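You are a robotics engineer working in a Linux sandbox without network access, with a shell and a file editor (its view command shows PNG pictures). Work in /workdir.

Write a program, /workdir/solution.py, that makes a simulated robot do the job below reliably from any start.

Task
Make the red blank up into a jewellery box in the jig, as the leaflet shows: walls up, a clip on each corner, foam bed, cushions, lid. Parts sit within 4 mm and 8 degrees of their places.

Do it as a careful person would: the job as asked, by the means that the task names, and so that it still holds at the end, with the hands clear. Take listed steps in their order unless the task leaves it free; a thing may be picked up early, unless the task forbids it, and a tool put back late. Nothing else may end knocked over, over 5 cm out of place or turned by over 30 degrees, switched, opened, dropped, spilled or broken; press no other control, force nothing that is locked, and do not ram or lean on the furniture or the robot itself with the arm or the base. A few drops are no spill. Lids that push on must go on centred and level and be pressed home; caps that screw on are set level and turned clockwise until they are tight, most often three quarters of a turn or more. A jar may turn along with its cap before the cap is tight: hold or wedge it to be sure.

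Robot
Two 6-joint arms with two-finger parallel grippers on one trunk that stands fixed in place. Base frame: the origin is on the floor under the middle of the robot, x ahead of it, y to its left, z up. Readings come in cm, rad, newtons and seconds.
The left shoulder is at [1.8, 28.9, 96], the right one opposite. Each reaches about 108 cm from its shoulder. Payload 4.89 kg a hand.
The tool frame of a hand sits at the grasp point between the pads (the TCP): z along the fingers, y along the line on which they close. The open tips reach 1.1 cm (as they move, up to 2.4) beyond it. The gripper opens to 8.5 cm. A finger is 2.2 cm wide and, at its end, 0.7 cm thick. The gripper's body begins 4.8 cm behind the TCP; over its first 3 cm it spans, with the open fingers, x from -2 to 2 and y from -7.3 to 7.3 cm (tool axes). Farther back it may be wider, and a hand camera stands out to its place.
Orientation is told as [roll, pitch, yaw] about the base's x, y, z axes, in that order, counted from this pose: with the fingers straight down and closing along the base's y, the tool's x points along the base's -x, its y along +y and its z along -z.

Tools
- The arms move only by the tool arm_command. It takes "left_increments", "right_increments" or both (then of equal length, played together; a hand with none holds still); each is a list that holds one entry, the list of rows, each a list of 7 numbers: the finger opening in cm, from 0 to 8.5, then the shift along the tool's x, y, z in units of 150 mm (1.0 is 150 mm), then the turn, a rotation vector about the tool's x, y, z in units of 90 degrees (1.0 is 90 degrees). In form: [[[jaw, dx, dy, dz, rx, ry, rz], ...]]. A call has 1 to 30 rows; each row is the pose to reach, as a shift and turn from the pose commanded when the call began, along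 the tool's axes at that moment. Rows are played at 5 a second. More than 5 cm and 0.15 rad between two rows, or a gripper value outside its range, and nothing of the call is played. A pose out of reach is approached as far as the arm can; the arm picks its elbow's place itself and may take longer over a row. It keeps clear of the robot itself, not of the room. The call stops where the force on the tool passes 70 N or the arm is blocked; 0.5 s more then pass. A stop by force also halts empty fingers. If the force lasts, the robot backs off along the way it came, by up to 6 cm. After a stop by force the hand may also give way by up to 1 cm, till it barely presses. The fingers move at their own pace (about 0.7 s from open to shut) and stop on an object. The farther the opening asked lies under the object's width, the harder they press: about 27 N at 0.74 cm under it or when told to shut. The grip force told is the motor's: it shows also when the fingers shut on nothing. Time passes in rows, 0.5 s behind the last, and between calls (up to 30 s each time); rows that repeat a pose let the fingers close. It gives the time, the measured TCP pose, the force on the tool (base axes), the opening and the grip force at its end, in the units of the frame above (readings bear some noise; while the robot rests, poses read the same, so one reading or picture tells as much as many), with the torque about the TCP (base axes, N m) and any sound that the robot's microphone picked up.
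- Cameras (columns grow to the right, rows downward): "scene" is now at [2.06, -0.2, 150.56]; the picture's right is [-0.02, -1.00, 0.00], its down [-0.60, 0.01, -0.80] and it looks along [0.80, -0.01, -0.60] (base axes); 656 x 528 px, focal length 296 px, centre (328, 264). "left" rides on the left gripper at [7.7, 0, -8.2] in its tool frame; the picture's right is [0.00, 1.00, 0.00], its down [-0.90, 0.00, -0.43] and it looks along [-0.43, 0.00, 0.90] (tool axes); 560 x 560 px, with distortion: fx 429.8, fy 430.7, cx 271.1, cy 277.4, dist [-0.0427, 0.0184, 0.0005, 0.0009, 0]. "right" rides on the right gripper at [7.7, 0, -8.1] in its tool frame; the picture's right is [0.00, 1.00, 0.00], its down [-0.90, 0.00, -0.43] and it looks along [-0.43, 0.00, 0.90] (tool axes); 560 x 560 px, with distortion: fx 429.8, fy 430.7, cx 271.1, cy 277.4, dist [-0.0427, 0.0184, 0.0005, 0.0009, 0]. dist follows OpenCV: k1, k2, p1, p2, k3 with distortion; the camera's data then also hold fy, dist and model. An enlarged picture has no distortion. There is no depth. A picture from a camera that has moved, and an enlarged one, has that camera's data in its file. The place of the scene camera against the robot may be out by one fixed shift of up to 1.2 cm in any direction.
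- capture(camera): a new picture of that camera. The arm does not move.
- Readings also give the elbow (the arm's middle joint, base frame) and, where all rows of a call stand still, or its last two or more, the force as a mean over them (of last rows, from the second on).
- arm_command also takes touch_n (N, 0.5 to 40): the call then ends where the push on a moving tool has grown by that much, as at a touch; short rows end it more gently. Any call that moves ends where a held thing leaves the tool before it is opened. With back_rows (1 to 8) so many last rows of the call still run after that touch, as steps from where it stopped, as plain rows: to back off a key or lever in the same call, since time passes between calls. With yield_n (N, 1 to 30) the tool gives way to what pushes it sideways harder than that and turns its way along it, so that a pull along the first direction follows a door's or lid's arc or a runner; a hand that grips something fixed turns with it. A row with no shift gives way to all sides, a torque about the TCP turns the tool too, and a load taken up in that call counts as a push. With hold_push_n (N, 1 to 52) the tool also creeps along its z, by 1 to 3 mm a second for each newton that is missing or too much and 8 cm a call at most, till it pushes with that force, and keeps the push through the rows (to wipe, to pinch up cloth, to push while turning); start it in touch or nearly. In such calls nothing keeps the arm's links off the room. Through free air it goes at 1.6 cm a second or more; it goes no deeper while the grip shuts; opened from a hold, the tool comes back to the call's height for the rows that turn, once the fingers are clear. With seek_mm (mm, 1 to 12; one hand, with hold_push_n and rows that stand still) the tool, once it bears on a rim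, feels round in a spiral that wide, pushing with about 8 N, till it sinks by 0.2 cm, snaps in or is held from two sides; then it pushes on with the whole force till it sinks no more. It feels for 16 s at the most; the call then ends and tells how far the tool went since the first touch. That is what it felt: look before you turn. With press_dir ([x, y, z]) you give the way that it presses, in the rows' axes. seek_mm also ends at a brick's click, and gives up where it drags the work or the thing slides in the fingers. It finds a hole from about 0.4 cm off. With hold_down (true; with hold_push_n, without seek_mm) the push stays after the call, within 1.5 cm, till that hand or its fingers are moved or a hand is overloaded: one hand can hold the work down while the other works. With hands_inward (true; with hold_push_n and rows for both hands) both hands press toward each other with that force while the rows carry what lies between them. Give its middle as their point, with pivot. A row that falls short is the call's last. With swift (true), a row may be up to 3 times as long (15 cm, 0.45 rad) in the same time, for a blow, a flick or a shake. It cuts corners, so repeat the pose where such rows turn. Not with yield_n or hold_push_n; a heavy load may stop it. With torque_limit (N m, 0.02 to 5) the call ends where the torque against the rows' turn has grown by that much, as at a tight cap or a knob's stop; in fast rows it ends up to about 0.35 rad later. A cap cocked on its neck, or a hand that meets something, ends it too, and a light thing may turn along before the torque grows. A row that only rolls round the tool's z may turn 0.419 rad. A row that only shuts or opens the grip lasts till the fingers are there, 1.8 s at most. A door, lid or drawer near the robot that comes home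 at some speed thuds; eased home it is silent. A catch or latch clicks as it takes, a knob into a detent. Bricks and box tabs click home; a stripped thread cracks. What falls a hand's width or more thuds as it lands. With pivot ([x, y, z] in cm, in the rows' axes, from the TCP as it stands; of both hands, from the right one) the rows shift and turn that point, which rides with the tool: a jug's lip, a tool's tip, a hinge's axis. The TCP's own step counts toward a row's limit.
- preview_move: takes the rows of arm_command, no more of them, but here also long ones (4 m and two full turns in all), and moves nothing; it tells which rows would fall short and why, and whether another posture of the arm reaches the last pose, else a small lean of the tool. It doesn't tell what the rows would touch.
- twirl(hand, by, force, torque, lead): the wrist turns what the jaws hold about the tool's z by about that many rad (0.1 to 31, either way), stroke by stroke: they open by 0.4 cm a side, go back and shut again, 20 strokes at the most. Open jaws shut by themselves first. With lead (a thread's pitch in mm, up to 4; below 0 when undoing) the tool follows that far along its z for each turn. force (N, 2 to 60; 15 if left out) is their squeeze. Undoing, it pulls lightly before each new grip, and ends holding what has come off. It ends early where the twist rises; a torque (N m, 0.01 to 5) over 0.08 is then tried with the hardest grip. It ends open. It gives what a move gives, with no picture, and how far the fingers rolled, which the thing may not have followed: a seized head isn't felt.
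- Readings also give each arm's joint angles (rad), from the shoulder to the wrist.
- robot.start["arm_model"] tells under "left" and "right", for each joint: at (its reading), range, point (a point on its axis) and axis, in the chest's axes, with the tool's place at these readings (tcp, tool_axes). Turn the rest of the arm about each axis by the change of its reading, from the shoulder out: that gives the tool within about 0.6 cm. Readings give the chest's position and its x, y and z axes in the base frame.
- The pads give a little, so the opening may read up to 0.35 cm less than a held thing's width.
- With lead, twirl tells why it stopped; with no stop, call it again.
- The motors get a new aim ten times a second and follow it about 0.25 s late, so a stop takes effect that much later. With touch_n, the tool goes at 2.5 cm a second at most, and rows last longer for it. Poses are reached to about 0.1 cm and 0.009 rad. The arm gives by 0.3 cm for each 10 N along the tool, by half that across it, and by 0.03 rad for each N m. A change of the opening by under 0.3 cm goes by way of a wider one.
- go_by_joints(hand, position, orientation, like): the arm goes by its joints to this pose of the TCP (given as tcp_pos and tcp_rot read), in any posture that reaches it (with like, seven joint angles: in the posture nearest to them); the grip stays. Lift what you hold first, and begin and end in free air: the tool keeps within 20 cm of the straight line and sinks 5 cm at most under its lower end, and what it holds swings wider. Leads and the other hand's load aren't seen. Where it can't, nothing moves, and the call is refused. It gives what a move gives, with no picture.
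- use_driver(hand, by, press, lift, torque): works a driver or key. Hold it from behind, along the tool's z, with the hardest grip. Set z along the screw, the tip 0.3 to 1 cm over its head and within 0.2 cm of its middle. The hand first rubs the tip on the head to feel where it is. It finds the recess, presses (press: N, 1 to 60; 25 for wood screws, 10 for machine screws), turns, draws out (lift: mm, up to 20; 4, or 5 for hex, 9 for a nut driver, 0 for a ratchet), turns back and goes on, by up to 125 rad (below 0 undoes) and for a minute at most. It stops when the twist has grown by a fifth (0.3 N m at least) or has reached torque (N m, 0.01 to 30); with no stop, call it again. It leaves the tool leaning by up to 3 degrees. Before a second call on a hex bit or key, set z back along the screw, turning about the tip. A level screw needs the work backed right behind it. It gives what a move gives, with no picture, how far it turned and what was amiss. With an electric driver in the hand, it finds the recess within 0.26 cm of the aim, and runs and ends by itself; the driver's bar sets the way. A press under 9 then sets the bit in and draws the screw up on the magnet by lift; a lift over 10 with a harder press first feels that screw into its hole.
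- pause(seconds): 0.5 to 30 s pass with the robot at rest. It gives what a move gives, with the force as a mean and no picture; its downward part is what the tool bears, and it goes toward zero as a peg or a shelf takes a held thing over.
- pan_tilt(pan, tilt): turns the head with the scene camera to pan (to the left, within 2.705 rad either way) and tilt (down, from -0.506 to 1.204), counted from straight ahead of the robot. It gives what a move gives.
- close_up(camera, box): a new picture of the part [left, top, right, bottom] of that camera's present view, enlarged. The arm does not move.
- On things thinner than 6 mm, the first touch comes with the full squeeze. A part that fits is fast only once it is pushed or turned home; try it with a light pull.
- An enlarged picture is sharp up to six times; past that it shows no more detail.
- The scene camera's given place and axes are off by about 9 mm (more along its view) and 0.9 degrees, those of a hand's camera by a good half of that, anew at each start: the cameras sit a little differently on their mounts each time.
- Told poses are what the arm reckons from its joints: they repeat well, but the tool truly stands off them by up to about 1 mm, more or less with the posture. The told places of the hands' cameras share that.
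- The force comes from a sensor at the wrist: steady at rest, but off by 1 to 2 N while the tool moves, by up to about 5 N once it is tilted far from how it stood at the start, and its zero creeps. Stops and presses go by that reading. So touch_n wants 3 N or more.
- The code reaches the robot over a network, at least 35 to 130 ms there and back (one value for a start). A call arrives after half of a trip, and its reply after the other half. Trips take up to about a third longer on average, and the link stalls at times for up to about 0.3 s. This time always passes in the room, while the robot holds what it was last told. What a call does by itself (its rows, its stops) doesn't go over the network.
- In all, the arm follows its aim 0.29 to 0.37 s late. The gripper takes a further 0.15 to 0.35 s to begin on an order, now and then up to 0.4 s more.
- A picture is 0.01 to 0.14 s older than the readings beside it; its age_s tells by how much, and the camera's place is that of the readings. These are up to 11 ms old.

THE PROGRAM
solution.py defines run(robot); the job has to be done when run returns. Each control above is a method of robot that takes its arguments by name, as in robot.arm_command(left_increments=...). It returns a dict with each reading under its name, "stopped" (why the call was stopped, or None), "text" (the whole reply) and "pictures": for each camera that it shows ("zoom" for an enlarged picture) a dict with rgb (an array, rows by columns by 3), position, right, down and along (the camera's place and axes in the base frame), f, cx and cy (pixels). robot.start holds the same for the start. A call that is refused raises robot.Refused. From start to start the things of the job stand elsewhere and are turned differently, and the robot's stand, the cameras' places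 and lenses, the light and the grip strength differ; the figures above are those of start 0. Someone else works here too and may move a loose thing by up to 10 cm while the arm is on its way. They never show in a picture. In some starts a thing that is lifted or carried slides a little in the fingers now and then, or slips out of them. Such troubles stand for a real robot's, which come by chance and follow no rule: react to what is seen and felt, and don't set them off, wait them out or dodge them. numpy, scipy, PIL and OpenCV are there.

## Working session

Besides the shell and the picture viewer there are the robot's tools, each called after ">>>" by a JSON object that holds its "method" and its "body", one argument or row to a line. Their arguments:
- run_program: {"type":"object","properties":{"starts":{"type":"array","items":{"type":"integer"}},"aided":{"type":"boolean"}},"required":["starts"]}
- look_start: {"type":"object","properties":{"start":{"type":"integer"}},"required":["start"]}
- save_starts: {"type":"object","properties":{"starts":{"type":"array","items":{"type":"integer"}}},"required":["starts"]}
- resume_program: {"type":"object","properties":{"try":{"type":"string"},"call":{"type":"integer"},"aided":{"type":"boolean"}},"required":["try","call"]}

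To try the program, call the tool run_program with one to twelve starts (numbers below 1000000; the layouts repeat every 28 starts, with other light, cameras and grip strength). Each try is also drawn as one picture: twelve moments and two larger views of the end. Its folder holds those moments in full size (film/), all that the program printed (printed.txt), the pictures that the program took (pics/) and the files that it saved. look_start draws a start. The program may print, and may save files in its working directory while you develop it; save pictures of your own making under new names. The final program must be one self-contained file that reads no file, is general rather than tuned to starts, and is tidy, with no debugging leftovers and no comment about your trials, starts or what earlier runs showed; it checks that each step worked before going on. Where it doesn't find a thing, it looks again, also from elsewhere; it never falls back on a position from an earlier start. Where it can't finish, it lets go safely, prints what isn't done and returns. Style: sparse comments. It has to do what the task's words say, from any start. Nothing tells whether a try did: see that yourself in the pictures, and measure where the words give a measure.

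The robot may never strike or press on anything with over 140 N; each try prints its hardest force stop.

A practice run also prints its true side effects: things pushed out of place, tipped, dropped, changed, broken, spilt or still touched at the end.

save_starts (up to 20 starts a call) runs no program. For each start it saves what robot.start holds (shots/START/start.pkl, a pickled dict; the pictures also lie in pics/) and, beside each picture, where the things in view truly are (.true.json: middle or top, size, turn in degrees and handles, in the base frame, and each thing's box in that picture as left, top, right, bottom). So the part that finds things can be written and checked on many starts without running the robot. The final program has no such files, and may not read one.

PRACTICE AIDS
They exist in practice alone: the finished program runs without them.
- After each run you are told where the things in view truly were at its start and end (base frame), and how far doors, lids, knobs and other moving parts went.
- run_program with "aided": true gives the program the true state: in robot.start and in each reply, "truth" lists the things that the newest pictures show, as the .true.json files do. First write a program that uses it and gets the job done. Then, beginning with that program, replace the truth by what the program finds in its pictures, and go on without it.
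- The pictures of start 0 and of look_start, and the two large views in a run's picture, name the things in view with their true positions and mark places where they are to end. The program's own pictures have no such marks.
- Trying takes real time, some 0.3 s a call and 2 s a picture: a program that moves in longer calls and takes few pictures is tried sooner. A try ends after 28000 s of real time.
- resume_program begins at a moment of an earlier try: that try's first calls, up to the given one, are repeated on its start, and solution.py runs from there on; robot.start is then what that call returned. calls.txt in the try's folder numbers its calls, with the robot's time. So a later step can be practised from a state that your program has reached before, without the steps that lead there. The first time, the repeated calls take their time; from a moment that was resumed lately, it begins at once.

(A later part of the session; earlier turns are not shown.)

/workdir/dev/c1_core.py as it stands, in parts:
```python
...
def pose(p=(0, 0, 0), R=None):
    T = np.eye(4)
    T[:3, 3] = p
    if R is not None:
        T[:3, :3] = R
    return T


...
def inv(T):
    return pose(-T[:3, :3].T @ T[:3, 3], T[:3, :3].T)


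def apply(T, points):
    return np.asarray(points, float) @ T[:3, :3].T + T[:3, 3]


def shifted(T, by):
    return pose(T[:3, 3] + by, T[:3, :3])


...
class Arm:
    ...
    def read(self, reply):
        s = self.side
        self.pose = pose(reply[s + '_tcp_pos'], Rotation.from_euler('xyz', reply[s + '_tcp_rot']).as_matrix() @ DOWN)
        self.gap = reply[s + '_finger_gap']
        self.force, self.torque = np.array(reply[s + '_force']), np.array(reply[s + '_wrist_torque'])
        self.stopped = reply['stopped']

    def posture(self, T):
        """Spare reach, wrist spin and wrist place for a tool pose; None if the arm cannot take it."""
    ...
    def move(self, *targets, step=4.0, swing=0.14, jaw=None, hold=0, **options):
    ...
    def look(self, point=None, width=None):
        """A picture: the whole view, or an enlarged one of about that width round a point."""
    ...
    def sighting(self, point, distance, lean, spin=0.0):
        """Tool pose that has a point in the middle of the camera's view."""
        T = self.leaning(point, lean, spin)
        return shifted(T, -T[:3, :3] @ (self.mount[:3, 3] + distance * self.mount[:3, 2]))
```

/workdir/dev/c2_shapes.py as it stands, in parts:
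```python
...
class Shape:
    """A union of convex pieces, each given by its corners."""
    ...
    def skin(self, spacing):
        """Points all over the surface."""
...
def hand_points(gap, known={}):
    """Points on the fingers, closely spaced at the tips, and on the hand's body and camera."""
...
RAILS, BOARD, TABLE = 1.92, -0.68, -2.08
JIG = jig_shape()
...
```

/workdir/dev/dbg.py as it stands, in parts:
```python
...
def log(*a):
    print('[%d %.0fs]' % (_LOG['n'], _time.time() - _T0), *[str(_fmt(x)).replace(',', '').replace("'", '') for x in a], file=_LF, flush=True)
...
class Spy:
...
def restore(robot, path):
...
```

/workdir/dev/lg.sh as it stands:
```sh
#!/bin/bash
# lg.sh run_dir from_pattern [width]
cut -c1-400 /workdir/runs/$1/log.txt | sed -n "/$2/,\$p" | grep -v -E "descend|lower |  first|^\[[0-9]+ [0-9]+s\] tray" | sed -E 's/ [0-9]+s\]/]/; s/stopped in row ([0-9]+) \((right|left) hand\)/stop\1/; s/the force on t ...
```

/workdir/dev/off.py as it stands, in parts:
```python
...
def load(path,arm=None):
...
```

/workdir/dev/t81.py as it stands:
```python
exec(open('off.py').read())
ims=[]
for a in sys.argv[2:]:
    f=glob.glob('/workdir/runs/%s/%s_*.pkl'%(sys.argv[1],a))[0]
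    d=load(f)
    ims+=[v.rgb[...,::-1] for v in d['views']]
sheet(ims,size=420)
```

```bash
cd /workdir/dev; cat c2_shapes.py; cat dbg.py; sed -n 185,192p ../runs/024_start187/calls.txt | cut -c1-700
```

```text
# ---------------------------------------------------------------- shapes

def block(xs, ys, zs):
    return np.array(list(itertools.product(xs, ys, zs)), float)


def prism(profile, x0, x1):
    """A (y, z) profile drawn along x."""
    return np.array([(x, y, z) for x in (x0, x1) for y, z in profile], float)


def swapped(points):
    return points[:, [1, 0, 2]]


class Shape:
    """A union of convex pieces, each given by its corners."""

    def __init__(self, pieces, spacing=None, unseen=(), play=0.04, smooth=False):
        self.spacing, self.play, self.smooth = spacing, play, smooth
        self.pieces = [np.asarray(p, float) for p in pieces]
        self.hulls = [ConvexHull(p) for p in self.pieces]
        self.planes = [np.unique(h.equations.round(5), axis=0) for h in self.hulls]
        corners = np.vstack([p for k, p in enumerate(self.pieces) if k not in unseen])
        self.corners = corners[ConvexHull(corners).vertices]
        if spacing:
            self.points, self.along, self.sides = self.creases(spacing, unseen)

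    def depth(self, points):
        """Negative inside; outside, a lower bound of the distance."""
        return np.min([(points @ e[:, :3].T + e[:, 3]).max(-1) for e in self.planes], axis=0)

    def creases(self, spacing, unseen):
        """Points along the edges, with each edge's direction and the normals of its two faces."""
        points, along, sides = [], [], []
        for k, (corners, hull) in enumerate(zip(self.pieces, self.hulls)):
            for i, face in enumerate(hull.simplices if k not in unseen else []):
                for c, j in enumerate(hull.neighbors[i]):
                    normals = hull.equations[[i, j], :3]
                    a, b = corners[np.delete(face, c)]
                    n = int(np.linalg.norm(b - a) / spacing + 0.3)
                    if j > i and normals[0] @ normals[1] < 0.97:
                        points += [a + (b - a) * (m + 0.5) / n for m in range(n)]
                        along += [unit(b - a)] * n
                        sides += [normals] * n
        points, along, sides = np.array(points), np.array(along), np.array(sides)
        u = unit(np.cross(along, [0.31, 0.57, 0.76]))
        angles = np.arange(32)[:, None, None] * pi / 16
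        ring = points + 0.01 * (np.cos(angles) * u + np.sin(angles) * np.cross(along, u))
        inside = (self.depth(ring) < 0).sum(0)
        keep = (abs(inside - 16) > 1) & (inside < 31)
        for i, j in cKDTree(points).query_pairs(spacing / 3):
            keep[j] &= not (keep[i] and abs(along[i] @ along[j]) > 0.99 and
                            np.linalg.norm(np.cross(points[j] - points[i], along[i])) < 0.01)
        return points[keep], along[keep], sides[keep]

    def hides(self, eye, points, grow=-0.004):
        """Which points lie behind the shape as seen from the eye."""
        hidden, d = np.zeros(len(points), bool), points - eye
        for e in self.planes:
            start, rate = e[:, :3] @ eye + e[:, 3] - grow, d @ e[:, :3].T
            t = -start / np.where(abs(rate) < 1e-9, 1e-9, rate)
            enter, leave = np.where(rate < -1e-9, t, 0).max(1), np.where(rate < -1e-9, 1, t).min(1)
            hidden |= np.maximum(enter, 0) < np.minimum(leave, 1)
        return hidden

    def outline(self, eye):
        seen = ~self.hides(eye, self.points)
        if self.smooth:
            seen &= (self.sides * (eye - self.points)[:, None]).sum(2).prod(1) < 0
        return self.points[seen], self.along[seen]

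    def skin(self, spacing):
        """Points all over the surface."""
        points = []
        for corners, hull in zip(self.pieces, self.hulls):
            for a, b, c in corners[hull.simplices]:
                n = int(max(np.linalg.norm([a - b, b - c, c - a], axis=1)) / spacing) + 1
                i, j = np.triu_indices(n + 1)
                points.append(a + np.outer(i / n, b - a) + np.outer((n - j) / n, c - a))
        points = np.vstack(points)
        return points[np.unique((points / spacing * 1.5).round(), axis=0, return_index=True)[1]]


def tip_reach(gap):
    """How far the finger tips stand beyond the TCP."""
    return sqrt(5.75 ** 2 - (gap / 2 - 0.57) ** 2) - 3.3


def finger_pieces(gap):
    y, z = gap / 2, tip_reach(gap)
    pad = block((-1.1, 1.1), (y, y + 0.7), (z - 3.8, z))
    back = np.vstack([block((-1.1, 1.1), (y + 0.3, y + 0.9), (z - 1.2,)),
                      block((-1.35, 1.35), (y + 0.1, y + 1.7), (z - 3.8,)),
                      block((-1.35, 1.35), (y + 0.1, y + 3.1), (z - 4.7, z - 5.7))])
    links = np.vstack([block((-1.95, 1.95), (y + 0.2, y + 1.4), (z - 4.0,)),
                       block((-1.95, 1.95), (y + 3.1,), (z - 4.8,)),
                       block((-1.95, 1.95), (0.7, 6.3 + gap / 14), (-6.2 - gap / 5, -9.5))])
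    return [p * (1, side, 1) for p in (pad, back, links) for side in (1, -1)]


def fingers(gap, known={}):
    gap = round(max(gap, 0.0), 1)
    if gap not in known:
        known[gap] = Shape(finger_pieces(gap))
    return known[gap]


def jig_shape(inner=(5.15, 6.65), width=1.4, lengths=(3.5, 2.2), high=1.92, slope=(0.58, 0.68), plate=(6.8, 8.3)):
    pieces = [block((-plate[0], plate[0]), (-plate[1], plate[1]), (-0.6, 0))]
    for k in (0, 1):
        a = inner[k]
        rail = prism([(a, 0), (a + width, 0), (a + width, high), (a + slope[0], high), (a, high - slope[1])],
                     -lengths[k], lengths[k])
        pieces += [(rail if k else swapped(rail)) * (s, s, 1) for s in (1, -1)]
    pieces += [block((-7.8, 7.8), (-4.9, 4.9), (-0.6, -0.05)), block((-4.0, 4.0), (-9.3, 9.3), (-0.6, -0.05)),
               block((-12, 12), (-12, 12), (-2, -0.6))]
    return Shape(pieces, 0.35, unseen=(5, 6, 7))


def clip_shape(wall=0.26, slot=0.24, roof=0.25, inner=1.12, lead=0.28, lead2=0.27, tip=0.09, bevel=0.11, long=2.4, high=1.6, iwall=0.22):
    """An L-shaped channel, open below, with its outer corner toward -x, -y."""
    a, b, c = wall, wall + slot, wall + slot + iwall
    outer = prism([(0, -high), (0, -roof), (a, -roof), (a, lead - high), (tip, -high)], 0, long)
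    top = prism([(0, -roof), (0, -bevel), (bevel, 0), (c, 0), (c, -roof)], bevel, long)
    lip = prism([(b, -roof), (c, -roof), (c, -inner), (c - tip, -inner), (b, lead2 - inner)], b, long)
    return Shape([p + (-long / 2, -long / 2, high / 2) for q in (outer, top, lip) for p in (q, swapped(q))], 0.12, play=0.02)


def rounded(half, radius):
    ways = unit(block((0, 1), (0, 1), (0, 1))[1:])
    return np.vstack([(np.array(half) - radius + radius * ways) * s for s in block((-1, 1), (-1, 1), (-1, 1))])


def cushion_shape(wide=1.8, long=3.15, high=1.35, gap=0.05, radius=0.3):
    half = rounded((wide, (long - gap) / 2, high), radius)
    return Shape([half + EY * s * (long + gap) / 2 for s in (1, -1)], 0.2, play=0.04, smooth=True)


def bed_shape(long=6.05, wide=4.55, high=0.8, bar=0.85, end=4.65, side=3.25):
    z = (-high, high)
    return Shape([block((-bar, bar), (-side, side), z)] + [
        p * (s, s, 1) for s in (1, -1)
        for p in (block((-long, long), (side, wide), z), block((end, long), (-side, side), z))], 0.35)


def lid_shape(long=7.25, wide=5.75, high=1.5, ribbon=0.74, kx=0.8, ky=1.0, kz=2.0, bx=3.6, by=1.4, bz=1.7, bl=0.2):
    """The origin is in the middle of the top face, under the knot."""
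    loop = np.vstack([block((kx,), (-0.5, 0.5), (0.5, 1.4)), block((bx,), (-by, by), (bl, bz))])
    return Shape([block((-long, long), (-wide, wide), (-high, 0)), block((-ribbon, ribbon), (-wide, wide), (0, 0.02)),
                  block((-kx, kx), (-ky, ky), (0, kz)), loop, loop * (-1, 1, 1)], 0.35, unseen=(2, 3, 4))


# The blank's base, and its hinges: each with x along the crease and y along the flat wall.
HALF, WALL = np.array([5.0, 6.5]), 3.0
HINGES = [level((*(HALF * (-sin(a), cos(a))), 0), a) for a in (pi / 2, pi, -pi / 2, 0)]


def wall_block(k, short=0.0):
    return block((short - HALF[1 - k % 2], HALF[1 - k % 2] - short), (0, WALL), (-0.1, 0.1))


def blank_shape(folds=(0, 0, 0, 0), unseen=(), short=0.15):
    """The blank with its near, right, far and left walls folded up by these angles."""
    walls = [apply(HINGES[k] @ pose(R=turn(EX * fold)), wall_block(k, short)) for k, fold in enumerate(folds)]
    return Shape(walls + [block((-HALF[0], HALF[0]), (-HALF[1], HALF[1]), (-0.1, 0.1))], 0.4, unseen)


def tray_shape(a, b, high, wall):
    """An open box with its origin under the middle of its floor."""
    z = (0, high)
    return Shape([p * (s, s, 1) for s in (1, -1) for p in (block((a - wall, a), (-b, b), z), block((-a, a), (b - wall, b), z))]
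                 + [block((-a, a), (-b, b), (0, 0.2))], 0.5, unseen=(4,), play=0.08)


def hand_points(gap, known={}):
    """Points on the fingers, closely spaced at the tips, and on the hand's body and camera."""
    gap = round(gap, 1)
    if gap not in known:
        tips = fingers(gap).skin(0.25)
        rest = Shape(finger_pieces(gap) + [block((-4, 4), (-4.5, 4.5), (-7.5, -20)),
                                           block((4, 10.5), (-2.5, 2.5), (-6.5, -13))]).skin(0.9)
        edge = tip_reach(gap) - 2.0
        known[gap] = np.vstack([tips[tips[:, 2] > edge], rest[rest[:, 2] <= edge]]).astype(np.float32)
    return known[gap]


# Heights over the jig's plate, and the board that carries the jig and the blank's stand.
RAILS, BOARD, TABLE = 1.92, -0.68, -2.08
JIG = jig_shape()
FIXTURE = Shape(JIG.pieces[:7] + [block((-13.5, 9.5), (-39, 44), (TABLE, BOARD)), block((-5.3, 1.3), (17.3, 23.7), (BOARD, RAILS))])
BEHIND = Shape([block((29, 45), (-70, 70), (TABLE, 24))])
TRAYS = [tray_shape(7.5, 8.5, 7.0, 0.8), tray_shape(6.25, 5.75, 1.6, 0.25), tray_shape(5.9, 5.4, 1.85, 0.25)]

import pickle as _pk, time as _time, types as _types
_T0 = _time.time()
_LF = open('log.txt', 'w')
_LOG = {'n': 0, 'truth': {}}
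def _fmt(x):
    if isinstance(x, (tuple, list)): return [_fmt(y) for y in x]
    if isinstance(x, (np.ndarray, float, np.floating)): return np.round(np.asarray(x, float), 3).tolist()
    return x
def log(*a):
    print('[%d %.0fs]' % (_LOG['n'], _time.time() - _T0), *[str(_fmt(x)).replace(',', '').replace("'", '') for x in a], file=_LF, flush=True)
def dump_view(v):
    return dict(png=cv2.imencode('.png', v.rgb)[1], f=v.f, centre=v.centre, hand=v.hand, gap=v.gap, side=v.arm.side, mount=v.arm.mount, told=v.arm.told_mount)
def save(name, views=(), **kw):
    _pk.dump(dict(views=[dump_view(v) for v in views], truth=_LOG['truth'], **kw), open('%04d_%s.pkl' % (_LOG['n'], name), 'wb'))
class Spy:
    def __init__(s, robot):
        s.r = robot; s.start = robot.start; s.Refused = robot.Refused; _LOG['truth'] = robot.start.get('truth'); s.last = robot.start; s.verbose = False
    def __getattr__(s, name):
        fn = getattr(s.r, name)
        def call(**kw):
            r = fn(**kw); _LOG['n'] += 1
            if 'time_s' in r: s.last = r
            if r.get('pictures'): _LOG['truth'] = r.get('truth')
            extra = [l for l in r['text'].split('\n') if not l.startswith(('left', 'right', 'time', 'chest', 'head')) and 'times; it has' not in l]
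            if name == 'arm_command':
                h = 'left' if 'left_increments' in kw else 'right'
                if s.verbose or [l for l in extra if not l.startswith('stop')] or r['stopped']:
                    log('  ', h, r[h + '_tcp_pos'], r[h + '_tcp_rot'], 'F', r[h + '_force'], 'gap', r[h + '_finger_gap'], r[h + '_finger_force'], (r['stopped'] or '')[:95], [l[:160] for l in extra if not l.startswith('stop')])
            elif extra: log('  ', name, extra)
            return r
        return call
def truth(name):
    t = _LOG['truth'] or []
    if isinstance(t, dict): t = t['things']
    return [x for x in t if x['name'] == name]
NAMES = {'clip': 'corner clip', 'cushion': 'ring cushion', 'foam bed': 'foam bed', 'lid': 'ribboned lid', 'blank': 'red tray blank'}
def err(kind, T):
    ts = truth(NAMES[kind.name])
    if not ts: return 'no truth'
    t = min(ts, key=lambda t: np.linalg.norm(t['centre'] - T[:3, 3]))
    return 'ERR', np.round(T[:3, 3] - t['centre'], 2), t['tilt'], t['yaw']
def walls(arm=None):
    if arm is not None and _LOG['truth']: arm.look()
    return sorted((t['name'][15:-5], t['now']) for t in _LOG['truth'] or [] if 'red tray blank ' in t['name']), [(t['centre'], t['yaw'], t['tilt']) for t in truth('red tray blank')]
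def checkpoint(b, name='state'):
    arms = {a.side: dict(mount=a.mount, balance=a.balance, aim=a.aim, jaw=a.jaw) for a in (b.left, b.right)}
    trays = [(TRAYS.index(t.shape), t.pose) for t in b.trays]
    parts = [(p.kind.name, p.pose, p.fitted) for p in b.parts]
    r = b.right.robot
    _pk.dump(dict(arms=arms, J=b.J, trays=trays, parts=parts, edges=(b.front, b.end), start=dict(r.start), last={k: v for k, v in r.last.items() if k != 'pictures'}, n=_LOG['n']),
             open('%04d_%s.ckp' % (_LOG['n'], name), 'wb'))
def restore(robot, path):
    d = _pk.load(open(path, 'rb')); robot.start = d['start']; robot.last = d['last']; _LOG['n'] = d['n']
    b = Job(robot); b.working = b.right; b.J = d['J']; b.front, b.end = d['edges']
    for a in (b.left, b.right):
        a.read(d['last']); a.__dict__.update(d['arms'][a.side])
    b.fixed = [(FIXTURE, b.J), (BEHIND, b.J)]; b.trays = [Tray(TRAYS[k], T) for k, T in d['trays']]
    for name, T, fitted in d['parts']:
        p = Part({k.name: k for k in (CLIP, CUSHION, BED, LID, BLANK)}[name], T); p.fitted = fitted; b.parts.append(p)
        if name == 'blank' and fitted: p.shape = BOX
    return b
185 500.3 s arm_command
186 503.2 s arm_command
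187 503.3 s close_up
188 504.7 s arm_command
189 506.7 s arm_command
190 508.5 s arm_command
191 510.0 s arm_command
192 514.5 s arm_command
```

```bash
cd /workdir/dev; python3 t81.py 024_start187 0184 0187 0225 0197 0204; cat off.py
```

```text
import pickle,types,glob,sys,os,time,json
for _f in sorted(glob.glob('/workdir/dev/c[0-9]_*.py')): exec(compile(open(_f).read(),_f,'exec'))
np.set_printoptions(precision=3,suppress=True,linewidth=160)
def log(*a): print(*a)
def save(*a,**k): pass
_st=pickle.load(open('/workdir/shots/0/start.pkl','rb'))
def mkarm(side='right'): return Arm(types.SimpleNamespace(start=_st),side)
def load(path,arm=None):
    d=pickle.load(open(path,'rb')); vs=[]
    for v in d['views']:
        if arm is None or arm.side!=v['side']:
            arm=mkarm(v['side']); arm.mount=v['mount']; arm.told_mount=v['told']
        arm.gap=v['gap']
        vs.append(View(dict(rgb=cv2.imdecode(v['png'],1),f=v['f'],cx=v['centre'][0],cy=v['centre'][1]),v['hand'],arm))
    d['views']=vs
    return d
def draw(view,items,screens=(),im=None,r=1):
    im=view.rgb[...,::-1].copy() if im is None else im
    for k,(shape,T) in enumerate(items):
        _,uv,_=seen_edges(view,shape,T,screens)
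        for p in uv: cv2.circle(im,tuple((p*16).round().astype(int)),int(r*16),[(0,255,0),(255,0,255),(255,255,0),(0,0,255)][k%4],-1,cv2.LINE_AA,4)
    return im
def sheet(ims,out='/workdir/v/a.png',cols=3,size=500):
    ims=[cv2.resize(i,(size,size),interpolation=cv2.INTER_AREA) for i in ims]
    while len(ims)%cols: ims.append(ims[0]*0)
    cv2.imwrite(out,np.vstack([np.hstack(ims[i:i+cols]) for i in range(0,len(ims),cols)]))
def things(d,name):
    t=d['truth'] or []
    if isinstance(t,dict): t=t['things']
    return [x for x in t if x['name']==name]
def sharp(views,shape,Ts,screens=(),blur=1.0):
    s=[]
    for v,T in zip(views,Ts):
        _,uv,n=seen_edges(v,shape,T,screens)
        g=contrast(v,uv,n,0,blur)[:,0]; s.append(np.sqrt(g))
    return np.concatenate(s).mean()
def tune(views,make,p,Ts,steps=(0.08,0.04,0.02,0.01),reach=(0.08,0.05),slack=(1,1,1,.3,.3,.3),blur=1.0):
    p=dict(p)
    for st in steps:
        sh=make(**p); Ts=[fit([v],sh,T,reach,slack)[0] for v,T in zip(views,Ts)]
        best=sharp(views,sh,Ts,blur=blur)
        for k in p:
            for sg in (1,-1):
                while True:
                    q=dict(p); q[k]=round(p[k]+sg*st,3)
                    try: s=sharp(views,make(**q),Ts,blur=blur)
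                    except Exception: break
                    if s>best: best,p=s,q
                    else: break
        print(st,best,p)
    return p,Ts
def wb(run):
    d=load(glob.glob(run+'/*_cal.pkl')[0]); cs=[]
    for v in d['views']:
        uv=v.project(apply(d['jig'],block(np.linspace(-3,3,9),np.linspace(-4,4,9),(0,))))
        cs.append(np.median(sample(v.rgb,uv),axis=0))
    c=np.mean([c/c.mean() for c in cs],axis=0)
    return (1/c).astype(np.float32)
KINDS={k.name:k for k in (CLIP,CUSHION,BED,LID,BLANK)}
def layouts():
    out={}
    for f in sorted(glob.glob('/workdir/runs/0[2-9]*/*_survey.ckp'))[::-1]+sorted(glob.glob('/workdir/runs/0[2-9]*/*_walls.ckp'))+sorted(glob.glob('/workdir/runs/019*/*_walls.ckp')):
        out.setdefault(int(f.split('start')[1].split('/')[0])%28,f)
    return dict(sorted(out.items()))
def job_from(path):
    d=pickle.load(open(path,'rb'))
    b=Job(types.SimpleNamespace(start=d['start'])); b.working=b.right; b.J=d['J']; b.front,b.end=d['edges']
    for a in (b.left,b.right): a.read(d['last']); a.__dict__.update(d['arms'][a.side])
    b.fixed=[(FIXTURE,b.J),(BEHIND,b.J)]; b.trays=[Tray(TRAYS[k],T) for k,T in d['trays']]
    for name,T,fitted in d['parts']:
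        p=Part(KINDS[name],T); p.fitted=fitted; b.parts.append(p)
        if name=='blank' and fitted: p.shape=BOX
    return b
```

View /workdir/v/a.png

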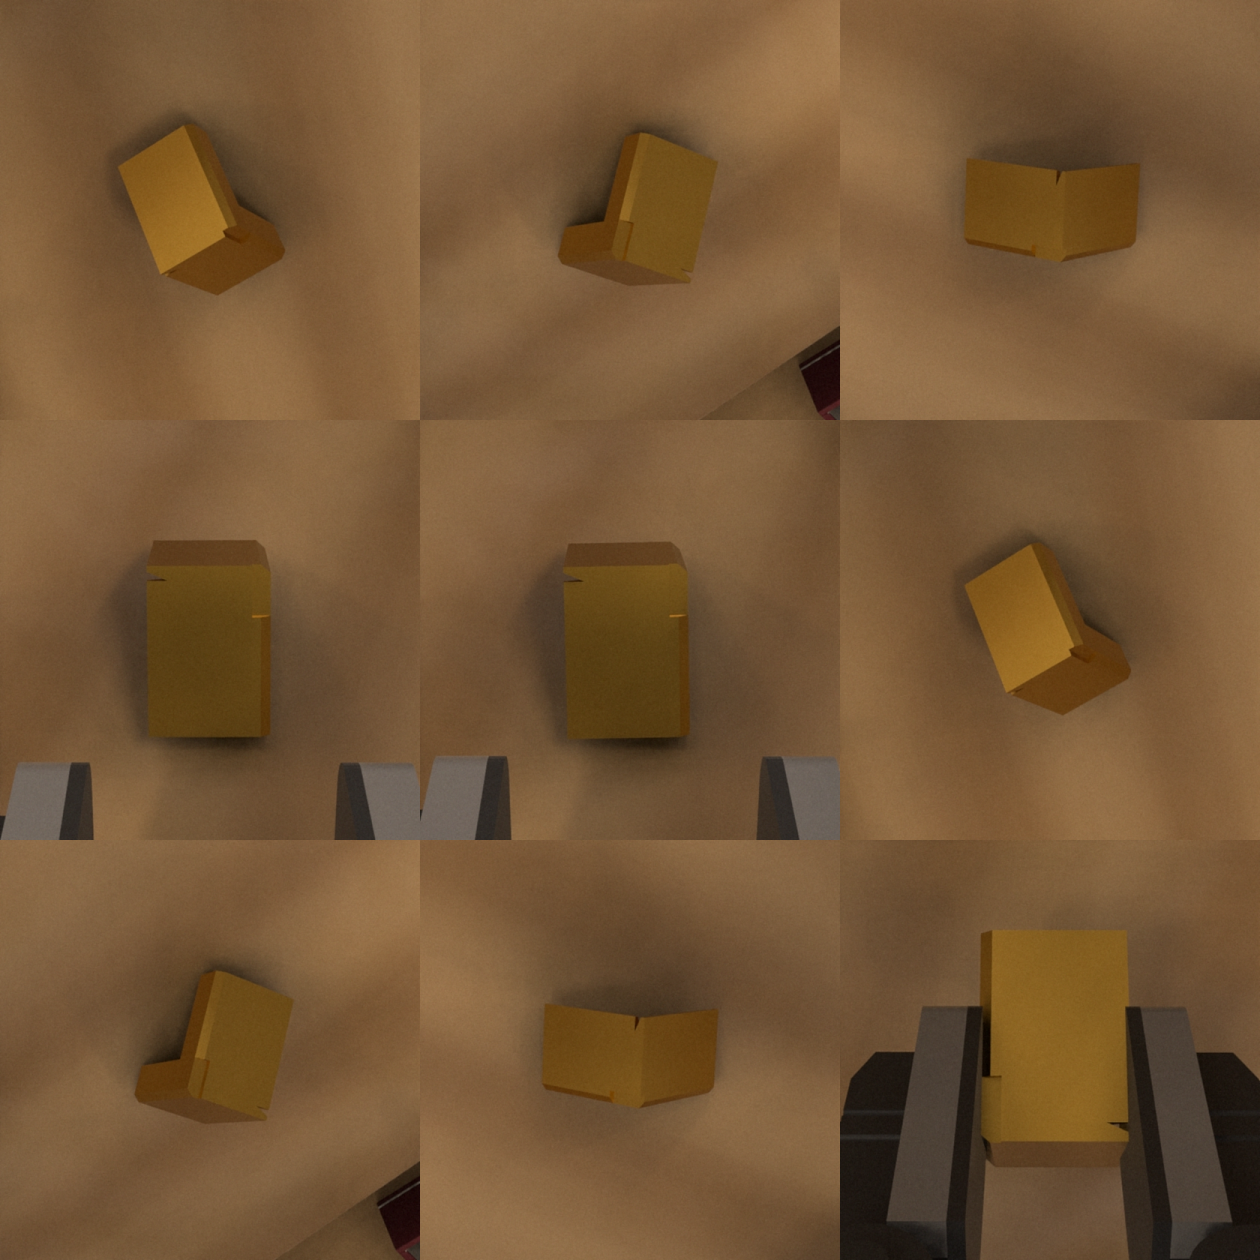

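```bash
cd /workdir/dev; cat > t86.py <<'E'
exec(open('off.py').read())
stops={'0187':(78.49,-28.47,77.24),'0225':(78.35,-28.68,77.4),'0254':(78.56,-28.84,77.27),'0283':(78.46,-28.97,77.32),'0312':(78.51,-28.64,77.27),'0341':(78.63,-28.99,77.33),'0370':(78.33,-27.95,77.38),'0399':(78.57,-28.68,77.27),'0428':(78.43,-28.06,77.34)}
for k,s in stops.items():
    d=load('/workdir/runs/024_start187/%s_take.pkl'%k); v=d['views'][0]
    tool=shifted(v.hand,6*v.hand[:3,2])
    print(k,tool[:3,3],'stop in tool frame',apply(inv(tool),s),'clip in tool',apply(inv(tool),d['T'][:3,3]),v.arm.posture(tool), 'lowest',apply(tool,hand_points(2.4))[:,2].min()-d['J'][2,3]-BOARD)
print(tool)
E
python3 t86.py; grep -n "^\[189 \|^\[188 \|^\[218 " ../runs/024_start187/log.txt
```

```text
0187 [ 78.616 -28.866  76.878] stop in tool frame [ 0.101 -0.022 -0.542] clip in tool [-0.765  0.048  2.537] (np.float64(19.331991198344163), -1.716384432166772, array([ 61.764, -12.086,  87.847])) lowest 0.24723327621841695
0225 [ 78.736 -29.483  76.906] stop in tool frame [-0.007  0.104 -1.014] clip in tool [-0.859  0.043  2.5  ] (np.float64(18.926707215410048), -1.675663458865232, array([ 62.317, -12.271,  87.86 ])) lowest 0.3021362955735686
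0254 [ 78.658 -29.429  76.897] stop in tool frame [ 0.02  -0.094 -0.697] clip in tool [-0.853 -0.053  2.559] (np.float64(18.900435343699286), -1.6647818405356138, array([ 62.454, -12.343,  88.359])) lowest 0.2763001584289032
0283 [ 78.614 -29.305  76.879] stop in tool frame [ 0.199  0.04  -0.538] clip in tool [-0.79   0.06   2.528] (np.float64(18.765895051938173), -1.6489457507276237, array([ 62.466, -12.109,  88.254])) lowest 0.2717384381054092
0312 [ 78.813 -29.318  76.843] stop in tool frame [-0.003  0.094 -0.851] clip in tool [-0.816  0.081  2.54 ] (np.float64(18.183572512996186), -1.6140954262181413, array([ 63.129, -12.022,  88.706])) lowest 0.23357762643890856
0341 [ 78.699 -29.451  76.882] stop in tool frame [ 0.151 -0.063 -0.625] clip in tool [-0.799 -0.008  2.469] (np.float64(18.175984468602124), -1.5946725366825536, array([ 63.224, -12.124,  88.971])) lowest 0.2715147747847414
0370 [ 78.756 -28.793  76.92 ] stop in tool frame [-0.061  0.176 -1.034] clip in tool [-0.89   0.112  2.529] (np.float64(17.74552186054197), -1.5637341840205192, array([ 63.32 , -11.4  ,  88.964])) lowest 0.3215099840953929
0399 [ 78.747 -29.382  76.908] stop in tool frame [-0.058 -0.021 -0.807] clip in tool [-0.859  0.021  2.487] (np.float64(18.00604866092123), -1.563924004409733, array([ 63.4  , -12.056,  89.16 ])) lowest 0.26346677000636765
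0428 [ 78.627 -28.842  76.879] stop in tool frame [-0.006 -0.006 -0.929] clip in tool [-0.807 -0.011  2.52 ] (np.float64(17.385975409418307), -1.5122156982541584, array([ 63.759, -11.356,  89.488])) lowest 0.27006230509628215
[[  0.121  -0.968   0.218  78.627]
 [ -0.487  -0.249  -0.837 -28.842]
 [  0.865  -0.005  -0.502  76.879]
 [  0.      0.      0.      1.   ]]
47:[189 731s]    right [78.49 -28.47 77.24] [-0.021 1.031 1.899] F [0.7 4.0 1.4] gap 2.4 0.1 stopped in row 7 (right hand): the force on the tool changed by as much as was asked; the comma []
```

```bash
cd /workdir/dev; ls e_*; cat build.sh; tail -30 $(ls -t e_*.py | sed -n 2p)
```

```text
e_0.py
e_1.py
e_2.py
e_3.py
e_4.py
e_5.py
e_6.py
e_blank.py
e_survey.py
e_sv.py
#!/bin/bash
cd /workdir; cat dev/c[0-9]_*.py dev/dbg.py dev/$1 > solution.py; python -c "import ast;ast.parse(open('solution.py').read())"
```

```bash
cd /workdir/dev; cat > e_7.py <<'E'

def run(robot):
    now = robot.start
    robot = Spy(robot)
    b = restore(robot, '/workdir/runs/024_start187/0105_survey.ckp')
    a = b.right
    a.read(now); a.aim = a.pose; a.jaw = 2.4
    b.left.read(now); b.left.aim = b.left.pose
    robot.verbose = True
    tool = shifted(a.pose, 6 * a.pose[:3, 2])
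    a.move(shifted(tool, -3 * tool[:3, 2]), step=1.5, hold=3)
    for d in (2.0, 1.5, 1.2, 1.0, 0.8, 0.6, 0.4, 0.2, 0.0):
        a.move(shifted(tool, -d * tool[:3, 2]), step=0.5, hold=3)
        log(d, apply(inv(tool), a.pose[:3, 3]), a.force, a.torque)
        if np.linalg.norm(a.force) > 15: break
    v = a.look(); cv2.imwrite('a.png', v.rgb[..., ::-1])
    r = robot.close_up(camera='scene', box=[340, 220, 540, 420]); cv2.imwrite('b.png', r['pictures']['zoom']['rgb'][..., ::-1])
    L = b.left
    T = L.sighting(np.array([77, -22, 78.]), 45, 0.9, 0)
    log(L.posture(T))
E
./build.sh e_7.py
```

```text
(no output)
```

>>> {"method": "resume_program", "body": {
  "try": "024_start187",
  "call": 186,
  "aided": true
}}

```text
start 187: the program ran to its end; ended at 521 s after 12 calls; force stops 0; side effects: tray jig is still touched; picture: runs/025_start187/film.png
truly, at the start (base frame, cm): red tray blank middle [74.2, 9.0, 77.1], turned -90.0 degrees; corner clip middle [63.5, -8.1, 75.2], turned -8.0 degrees; corner clip middle [90.0, -4.8, 73.5], turned 172.0 degrees; corner clip middle [86.8, -13.2, 74.0], turned 84.0 degrees; corner clip middle [70.8, -28.4, 75.2], turned -49.0 degrees; foam bed middle [77.2, -43.0, 75.2], turned 149.0 degrees; ring cushion middle [89.5, -27.7, 75.5], turned 58.0 degrees; ring cushion middle [64.2, -44.2, 75.7], turned 34.0 degrees; ribboned lid middle [82.3, 32.5, 75.8], turned -83.0 degrees; red tray blank left wall middle [74.2, 17.0, 77.1], turned to -0.0 degrees (shut 90.0, open 0.0); red tray blank near wall middle [67.7, 9.0, 77.1], turned to -0.0 degrees (shut 90.0, open 0.0); red tray blank far wall middle [80.7, 9.0, 77.1], turned to -0.0 degrees (shut 90.0, open 0.0); red tray blank right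 wall middle [74.2, 1.0, 77.1], turned to -0.0 degrees (shut 90.0, open 0.0); front left blank near short wall middle [88.5, 20.7, 73.1], turned to 0.0 degrees (shut 0.0, open 90.0); forming jig middle [76.2, -11.5, 75.7], turned -90.0 degrees; front right blank near short wall middle [88.5, 4.5, 73.1], turned to 0.0 degrees (shut 0.0, open 90.0)
truly, at the end (base frame, cm): red tray blank middle [74.2, 9.0, 77.1], turned -90.0 degrees; corner clip middle [63.5, -8.1, 75.2], turned -8.0 degrees; corner clip middle [79.3, -30.5, 74.9], turned -70.0 degrees; corner clip middle [67.2, -23.5, 75.2], turned 60.0 degrees; corner clip middle [70.8, -28.4, 75.2], turned -49.0 degrees; foam bed middle [77.2, -43.0, 75.2], turned 149.0 degrees; ring cushion middle [89.5, -27.7, 75.5], turned 58.0 degrees; ribboned lid middle [82.3, 32.5, 75.8], turned -83.0 degrees; maroon box lid middle [94.0, -26.0, 73.8], turned -93.0 degrees; forming jig middle [76.2, -11.5, 75.7], turned -90.0 degrees; plywood board middle [74.2, -9.0, 75.0], turned -90.0 degrees; small packing box middle [95.5, -46.0, 76.5], turned -90.0 degrees; taped tray middle [96.0, -11.4, 73.9], turned -86.0 degrees; red tray blank right wall middle [74.2, 1.0, 77.1], turned to -0.0 degrees (shut 90.0, open 0.0); front right blank right long wall middle [94.6, -2.0, 73.1], turned to 0.0 degrees (shut 0.0, open 90.0); taped tray middle [109.0, -12.5, 73.9], turned -96.0 degrees
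truly, parts that move: red tray blank left wall turns from 90 (shut) to 0 (open) degrees: -0 at the start, -0 to -0 on the way, -0 at the end; red tray blank near wall turns from 90 (shut) to 0 (open) degrees: -0 at the start, -0 to -0 on the way, -0 at the end; red tray blank far wall turns from 90 (shut) to 0 (open) degrees: -0 at the start, -0 to -0 on the way, -0 at the end; red tray blank right wall turns from 90 (shut) to 0 (open) degrees: -0 at the start, -0 to -0 on the way, -0 at the end; front left blank near short wall turns from 0 (shut) to 90 (open) degrees: 0 at the start, 0 to 0 on the way, 0 at the end; front right blank near short wall turns from 0 (shut) to 90 (open) degrees: 0 at the start, 0 to 0 on the way, 0 at the end; front right blank right long wall turns from 0 (shut) to 90 (open) degrees: 0 at the start, 0 to 0 on the way, 0 at the end; front left blank left long wall turns from 0 (shut) to 90 (open) degrees: 0 at the start, 0 to 0 on the way, 0 at the end
```

```bash
cd /workdir/runs/025_start187; cat log.txt | cut -c1-200; python3 -c "
import cv2,numpy as np
a=cv2.imread('a.png');b=cv2.imread('b.png');cv2.imwrite('/workdir/v/a.png',np.hstack([cv2.resize(a,(600,600)),cv2.resize(b,(600,600))]))"
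```

```text
[106 319s]    right [77.69 -26.49 78.45] [-0.021 1.037 1.908] F [1.0 4.7 0.4] gap 2.4 0.0  []
[107 321s]    right [77.99 -27.3 77.97] [-0.021 1.037 1.906] F [0.8 4.7 0.5] gap 2.4 0.1  []
[107 321s] 2.0 [0.073 0.044 -2.005] [0.8 4.7 0.5] [-0.34 0.08 -0.26]
[108 322s]    right [78.2 -27.69 77.75] [-0.021 1.037 1.906] F [0.9 4.4 0.2] gap 2.4 0.0  []
[108 322s] 1.5 [0.106 -0.016 -1.515] [0.9 4.4 0.2] [-0.36 0.06 -0.26]
[109 323s]    right [78.3 -27.9 77.55] [-0.021 1.037 1.906] F [1.3 4.8 0.1] gap 2.4 0.0  []
[109 323s] 1.2 [0.052 -0.035 -1.214] [1.3 4.8 0.1] [-0.36 0.1 -0.3]
[110 324s]    right [78.29 -28.11 77.46] [-0.021 1.037 1.906] F [1.1 4.4 -0.2] gap 2.4 0.0  []
[110 324s] 1.0 [0.073 0.048 -1.002] [1.1 4.4 -0.2] [-0.38 0.07 -0.3]
[111 325s]    right [78.29 -28.21 77.37] [-0.021 1.037 1.906] F [1.2 4.4 0.1] gap 2.4 0.0  []
[111 325s] 0.8 [0.044 0.084 -0.876] [1.2 4.4 0.1] [-0.36 0.1 -0.29]
[112 326s]    right [78.43 -28.4 77.28] [-0.021 1.035 1.906] F [1.2 5.0 0.8] gap 2.4 0.1  []
[112 326s] 0.6 [0.081 0.019 -0.634] [1.2 5.0 0.8] [-0.33 0.12 -0.31]
[113 328s]    right [78.44 -28.56 77.23] [-0.019 1.03 1.906] F [1.1 5.9 2.3] gap 2.4 0.1  []
[113 328s] 0.4 [0.116 0.065 -0.477] [1.1 5.9 2.3] [-0.16 0.19 -0.34]
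[114 329s]    right [78.52 -28.64 77.17] [-0.021 1.025 1.908] F [0.2 6.8 4.4] gap 2.4 0.1  []
[114 329s] 0.2 [0.117 0.019 -0.358] [0.2 6.8 4.4] [0.03 0.28 -0.28]
[115 331s]    right [78.56 -28.79 77.14] [-0.023 1.021 1.904] F [0.7 7.6 5.4] gap 2.4 0.1  []
[115 331s] 0.0 [0.17 0.033 -0.209] [0.7 7.6 5.4] [0.11 0.32 -0.35]
[117 333s] [44.438 -0.01 [28.879 9.665 96.142]]
```

View /workdir/v/a.png

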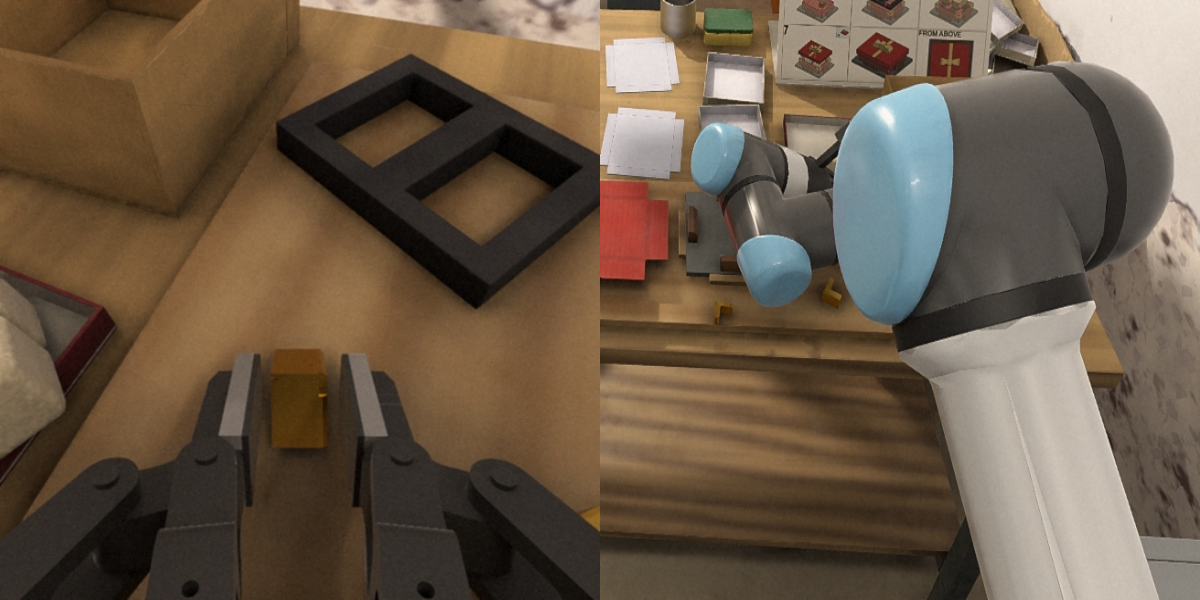

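```bash
cd /workdir/dev; cat > t87.py <<'E'
exec(open('off.py').read())
d=load('/workdir/runs/024_start187/0187_take.pkl'); v=d['views'][0]; J=d['J']
tool=shifted(v.hand,(6-0.75)*v.hand[:3,2])
P=apply(J,np.vstack([Shape([p]).skin(0.2) for p in JIG.pieces[:5]]))
q=apply(inv(tool),P); r=np.hypot(q[:,0],q[:,1])
for z in np.arange(-6,-22,-1):
    m=abs(q[:,2]-z)<0.5
    k=np.flatnonzero(m)[r[m].argmin()]; m2=m&(abs(q[:,1])<4.5)
    print(z,r[k].round(2),q[k],'max x within |y|<4.5',q[m2,0].max().round(2) if m2.any() else None, apply(inv(J),P[k]))
print(v.arm.length,v.arm.knuckle)
E
python3 t87.py; ./lg.sh 024_start159 "." 170 | grep -E "plan|stop|drag|draw|DONE|FAIL|travel" | head -90
```

```text
-6 5.8 [-5.007 -2.929 -6.47 ] max x within |y|<4.5 -5.01 [ 2.2   -8.05   1.152]
-7 4.87 [-4.771 -0.957 -7.466] max x within |y|<4.5 -4.41 [ 0.088 -8.05   1.843]
-8 4.87 [-4.801 -0.792 -7.52 ] max x within |y|<4.5 -4.73 [-0.088 -8.05   1.843]
-9 5.29 [-5.288  0.232 -8.516] max x within |y|<4.5 -5.27 [-1.435 -7.373  1.92 ]
-10 8.12 [-8.112  0.281 -9.521] max x within |y|<4.5 -8.07 [-2.267 -5.226  0.   ]
-11 8.7 [ -8.692   0.259 -10.502] max x within |y|<4.5 -8.65 [-2.644 -4.15   0.   ]
-12 8.65 [ -8.301   2.434 -12.487] max x within |y|<4.5 -8.3 [-5.223 -3.5    1.325]
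-13 8.43 [ -7.887   2.968 -12.965] max x within |y|<4.5 -7.89 [-5.798 -3.5    1.92 ]
-14 8.69 [ -8.26    2.697 -13.591] max x within |y|<4.5 -8.21 [-5.798 -2.722  1.92 ]
-15 9.11 [ -8.82    2.289 -14.531] max x within |y|<4.5 -8.82 [-5.798 -1.556  1.92 ]
-16 9.61 [ -9.398   1.988 -15.504] max x within |y|<4.5 -9.4 [-5.912 -0.389  1.92 ]
-17 10.13 [-10.032   1.406 -16.565] max x within |y|<4.5 -10.0 [-5.798  0.972  1.92 ]
-18 10.64 [-10.591   0.999 -17.504] max x within |y|<4.5 -10.59 [-5.798  2.139  1.92 ]
-19 11.22 [-11.194   0.826 -18.52 ] max x within |y|<4.5 -11.19 [-6.049  3.306  1.92 ]
-20 13.14 [-12.475  -4.115 -20.363] max x within |y|<4.5 -12.41 [-2.2    7.129  1.802]
-21 13.1 [-12.422  -4.151 -20.504] max x within |y|<4.5 -12.42 [-2.2   7.23  1.92]
24.204792 9.999103999999996
[87]    travel 0.41 0.00
[105] plan 43.39 right False [-8.0 -24.0 0.34] width 2.46 rough leans [0.63 0.63] strains [11.78 0.31] risk 17.93
[107]    travel 0.30 0.00
[112] plan 41.71 right False [-8.0 -24.0 0.34] width 2.82 rough leans [0.44 0.44] strains [13.27 0.11] risk 18.78
[112] draw tray 0.27 [1.99 0.14 0.00] [-3.42 -5.28 3.43] 0.17
[129] plan 24.49 right False [-8.0 -24.0 0.12] width 2.4  leans [0.01 0.0] strains [0.36 0.10] risk 2.39
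[146] plan 17.76 right False [-8.0 -24.0 0.52] width 0.72  leans [0.78 0.78] strains [0.45 0.79] risk 1.32
[163] plan 8.15 right False [-9.0 -12.0 0.12] width 0.72  leans [0.53 1.04] strains [0.00 0.30] risk 1.02
[180] plan -2.12 right True [4.18 -5.68 2.65] width 0.72  leans [0.00 0.0] strains [0.10 0.11] risk 0.76
[180] plan 27.00 right False [3.0 -19.0 -0.15] width 1.61 rough leans [0.0 0.0] strains [1.20 0.10] risk 4.86
[186] plan 27.04 right False [-8.0 -24.0 -0.11] width 1.62 rough leans [0.0 0.0] strains [1.21 0.10] risk 4.89
[195] plan 27.06 right False [3.0 -19.0 -0.13] width 1.60 rough leans [0.0 0.0] strains [1.23 0.10] risk 4.91
[205]    right [79.79 -31.95 77.38] [0.00 -0.00 -1.22] F [-0.3 0.8 2.1] gap 1.66 36.5 stop8: touch
[213] plan 22.13 right False [-8.0 -24.0 0.97] width 1.6  leans [1.04 0.75] strains [0.30 0.30] risk 2.43
[217]    right [78.44 -28.11 77.32] [0.03 1.03 1.94] F [-1.6 1.6 3.0] gap 2.38 0.0 stop6: touch
[225] plan 23.40 right False [3.0 -19.0 -0.15] width 1.6  leans [0.01 0.01] strains [0.00 0.00] risk 1.37
[242] plan 22.09 right False [-8.0 -24.0 0.97] width 1.6  leans [1.03 0.75] strains [0.30 0.30] risk 2.43
[246]    right [78.43 -28.44 77.25] [0.00 1.02 1.93] F [-0.6 1.0 3.4] gap 2.38 0.1 stop6: touch
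[254] plan 23.41 right False [3.0 -19.0 -0.15] width 1.6  leans [0.01 0.01] strains [0.00 0.00] risk 1.37
[263]    right [79.27 -30.51 77.69] [-0.00 0.00 -1.20] F [-0.4 0.8 1.1] gap 1.66 26.4 stop6: touch
[271] plan 22.10 right False [-8.0 -24.0 0.97] width 1.6  leans [1.03 0.75] strains [0.30 0.30] risk 2.43
[275]    right [78.39 -28.39 77.3] [0.00 1.03 1.96] F [-1.1 1.4 2.5] gap 2.41 0.1 stop7: touch
[283] plan 23.50 right False [-10.0 10.0 -0.15] width 1.6  leans [0.01 0.01] strains [0.00 0.10] risk 1.37
[300] plan 22.52 right False [-8.0 -24.0 0.97] width 1.6  leans [1.04 0.75] strains [0.30 0.30] risk 2.68
[309] plan 22.47 right False [-8.0 -24.0 0.97] width 1.6  leans [1.03 0.75] strains [0.30 0.30] risk 2.68
[314]    right [66.81 -3.1 77.31] [0.02 1.03 -1.17] F [1.2 1.0 0.3] gap 2.38 0.0 stop8: touch
[327] plan 8.15 right False [-10.0 10.0 0.12] width 0.72  leans [0.53 1.04] strains [0.00 0.30] risk 1.02
[344] plan -5.07 right True [4.18 5.68 2.65] width 0.72  leans [0.01 0.0] strains [0.10 0.13] risk 0.79
[344] plan 0.87 right True [4.18 -5.68 2.65] width 0.72  leans [0.00 0.0] strains [0.10 0.11] risk 0.76
[344] plan 0.87 right True [4.18 -5.68 2.65] width 0.72  leans [0.00 0.0] strains [0.10 0.11] risk 0.76
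[417]    right [76.9 -11.0 77.79] [0.00 -0.03 0.22] F [-0.5 0.3 4.8] gap 0.0 26.6 stop3: the force on the tool passed its limit at 70 N (the readings are []
[431] DONE walls 
[437] plan -1.33 right True [-4.18 5.68 2.65] width 0.72  leans [0.00 0.0] strains [0.10 0.90] risk 0.76
[472] plan 1.67 right True [4.18 -5.68 2.65] width 0.72  leans [0.00 0.0] strains [0.10 0.91] risk 0.76
[506] plan 3.26 right True [-4.18 -5.68 2.65] width 0.72  leans [0.00 0.0] strains [0.10 2.50] risk 0.76
[541] plan -2.67 right True [4.18 5.68 2.65] width 0.72  leans [0.01 0.0] strains [0.10 2.53] risk 0.79
[569] DONE clips 
[575] plan 0.41 right True [0.01 0.00 1.12] width 1.8  leans [0.00 0.0] strains [0.30 0.10] risk 0.30
[597] DONE foam bed 
[603] plan 1.74 right True [-0.08 2.73 1.67] width 3.6  leans [0.02 0.0] strains [0.00 0.91] risk 0.83
[627] plan 2.78 right True [-0.08 2.73 1.67] width 3.6  leans [0.28 0.26] strains [0.00 0.30] risk 1.60
[655] plan 2.37 right True [-0.09 -2.77 1.67] width 3.6  leans [0.14 0.26] strains [0.25 0.33] risk 1.85
[668]    right [76.23 -14.35 79.85] [0.00 0.23 0.0] F [-0.7 0.8 0.7] gap 3.56 35.8 stop10: touch
[678] DONE cushions [[red tray blank [76.3 -11.5 75.3] -90.0 0] [corner clip [80.5 -17.3 77.7] -89.0 0] [corner clip [71.9 -5.7 77.7] 90.0 0] [corner clip [71.9 -17.3 77.
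[685] plan 6.14 left False [-2.0 20.0 2.12] width 2.2  leans [0.11 0.0] strains [0.01 0.10] risk 0.01
[704] plan -0.84 right True [0.01 0.00 3.65] width 2.2  leans [0.00 0.0] strains [0.15 0.01] risk 0.15
[716]    right [76.16 -11.65 81.63] [-0.00 0.00 -1.57] F [-0.1 0.3 0.8] gap 2.2 36.7 stop10: touch
[719]    right [76.16 -11.64 81.62] [-0.00 0.00 -1.57] F [-0.6 0.6 1.6] gap 2.2 36.3 stop5: touch
[727] DONE lid 
```

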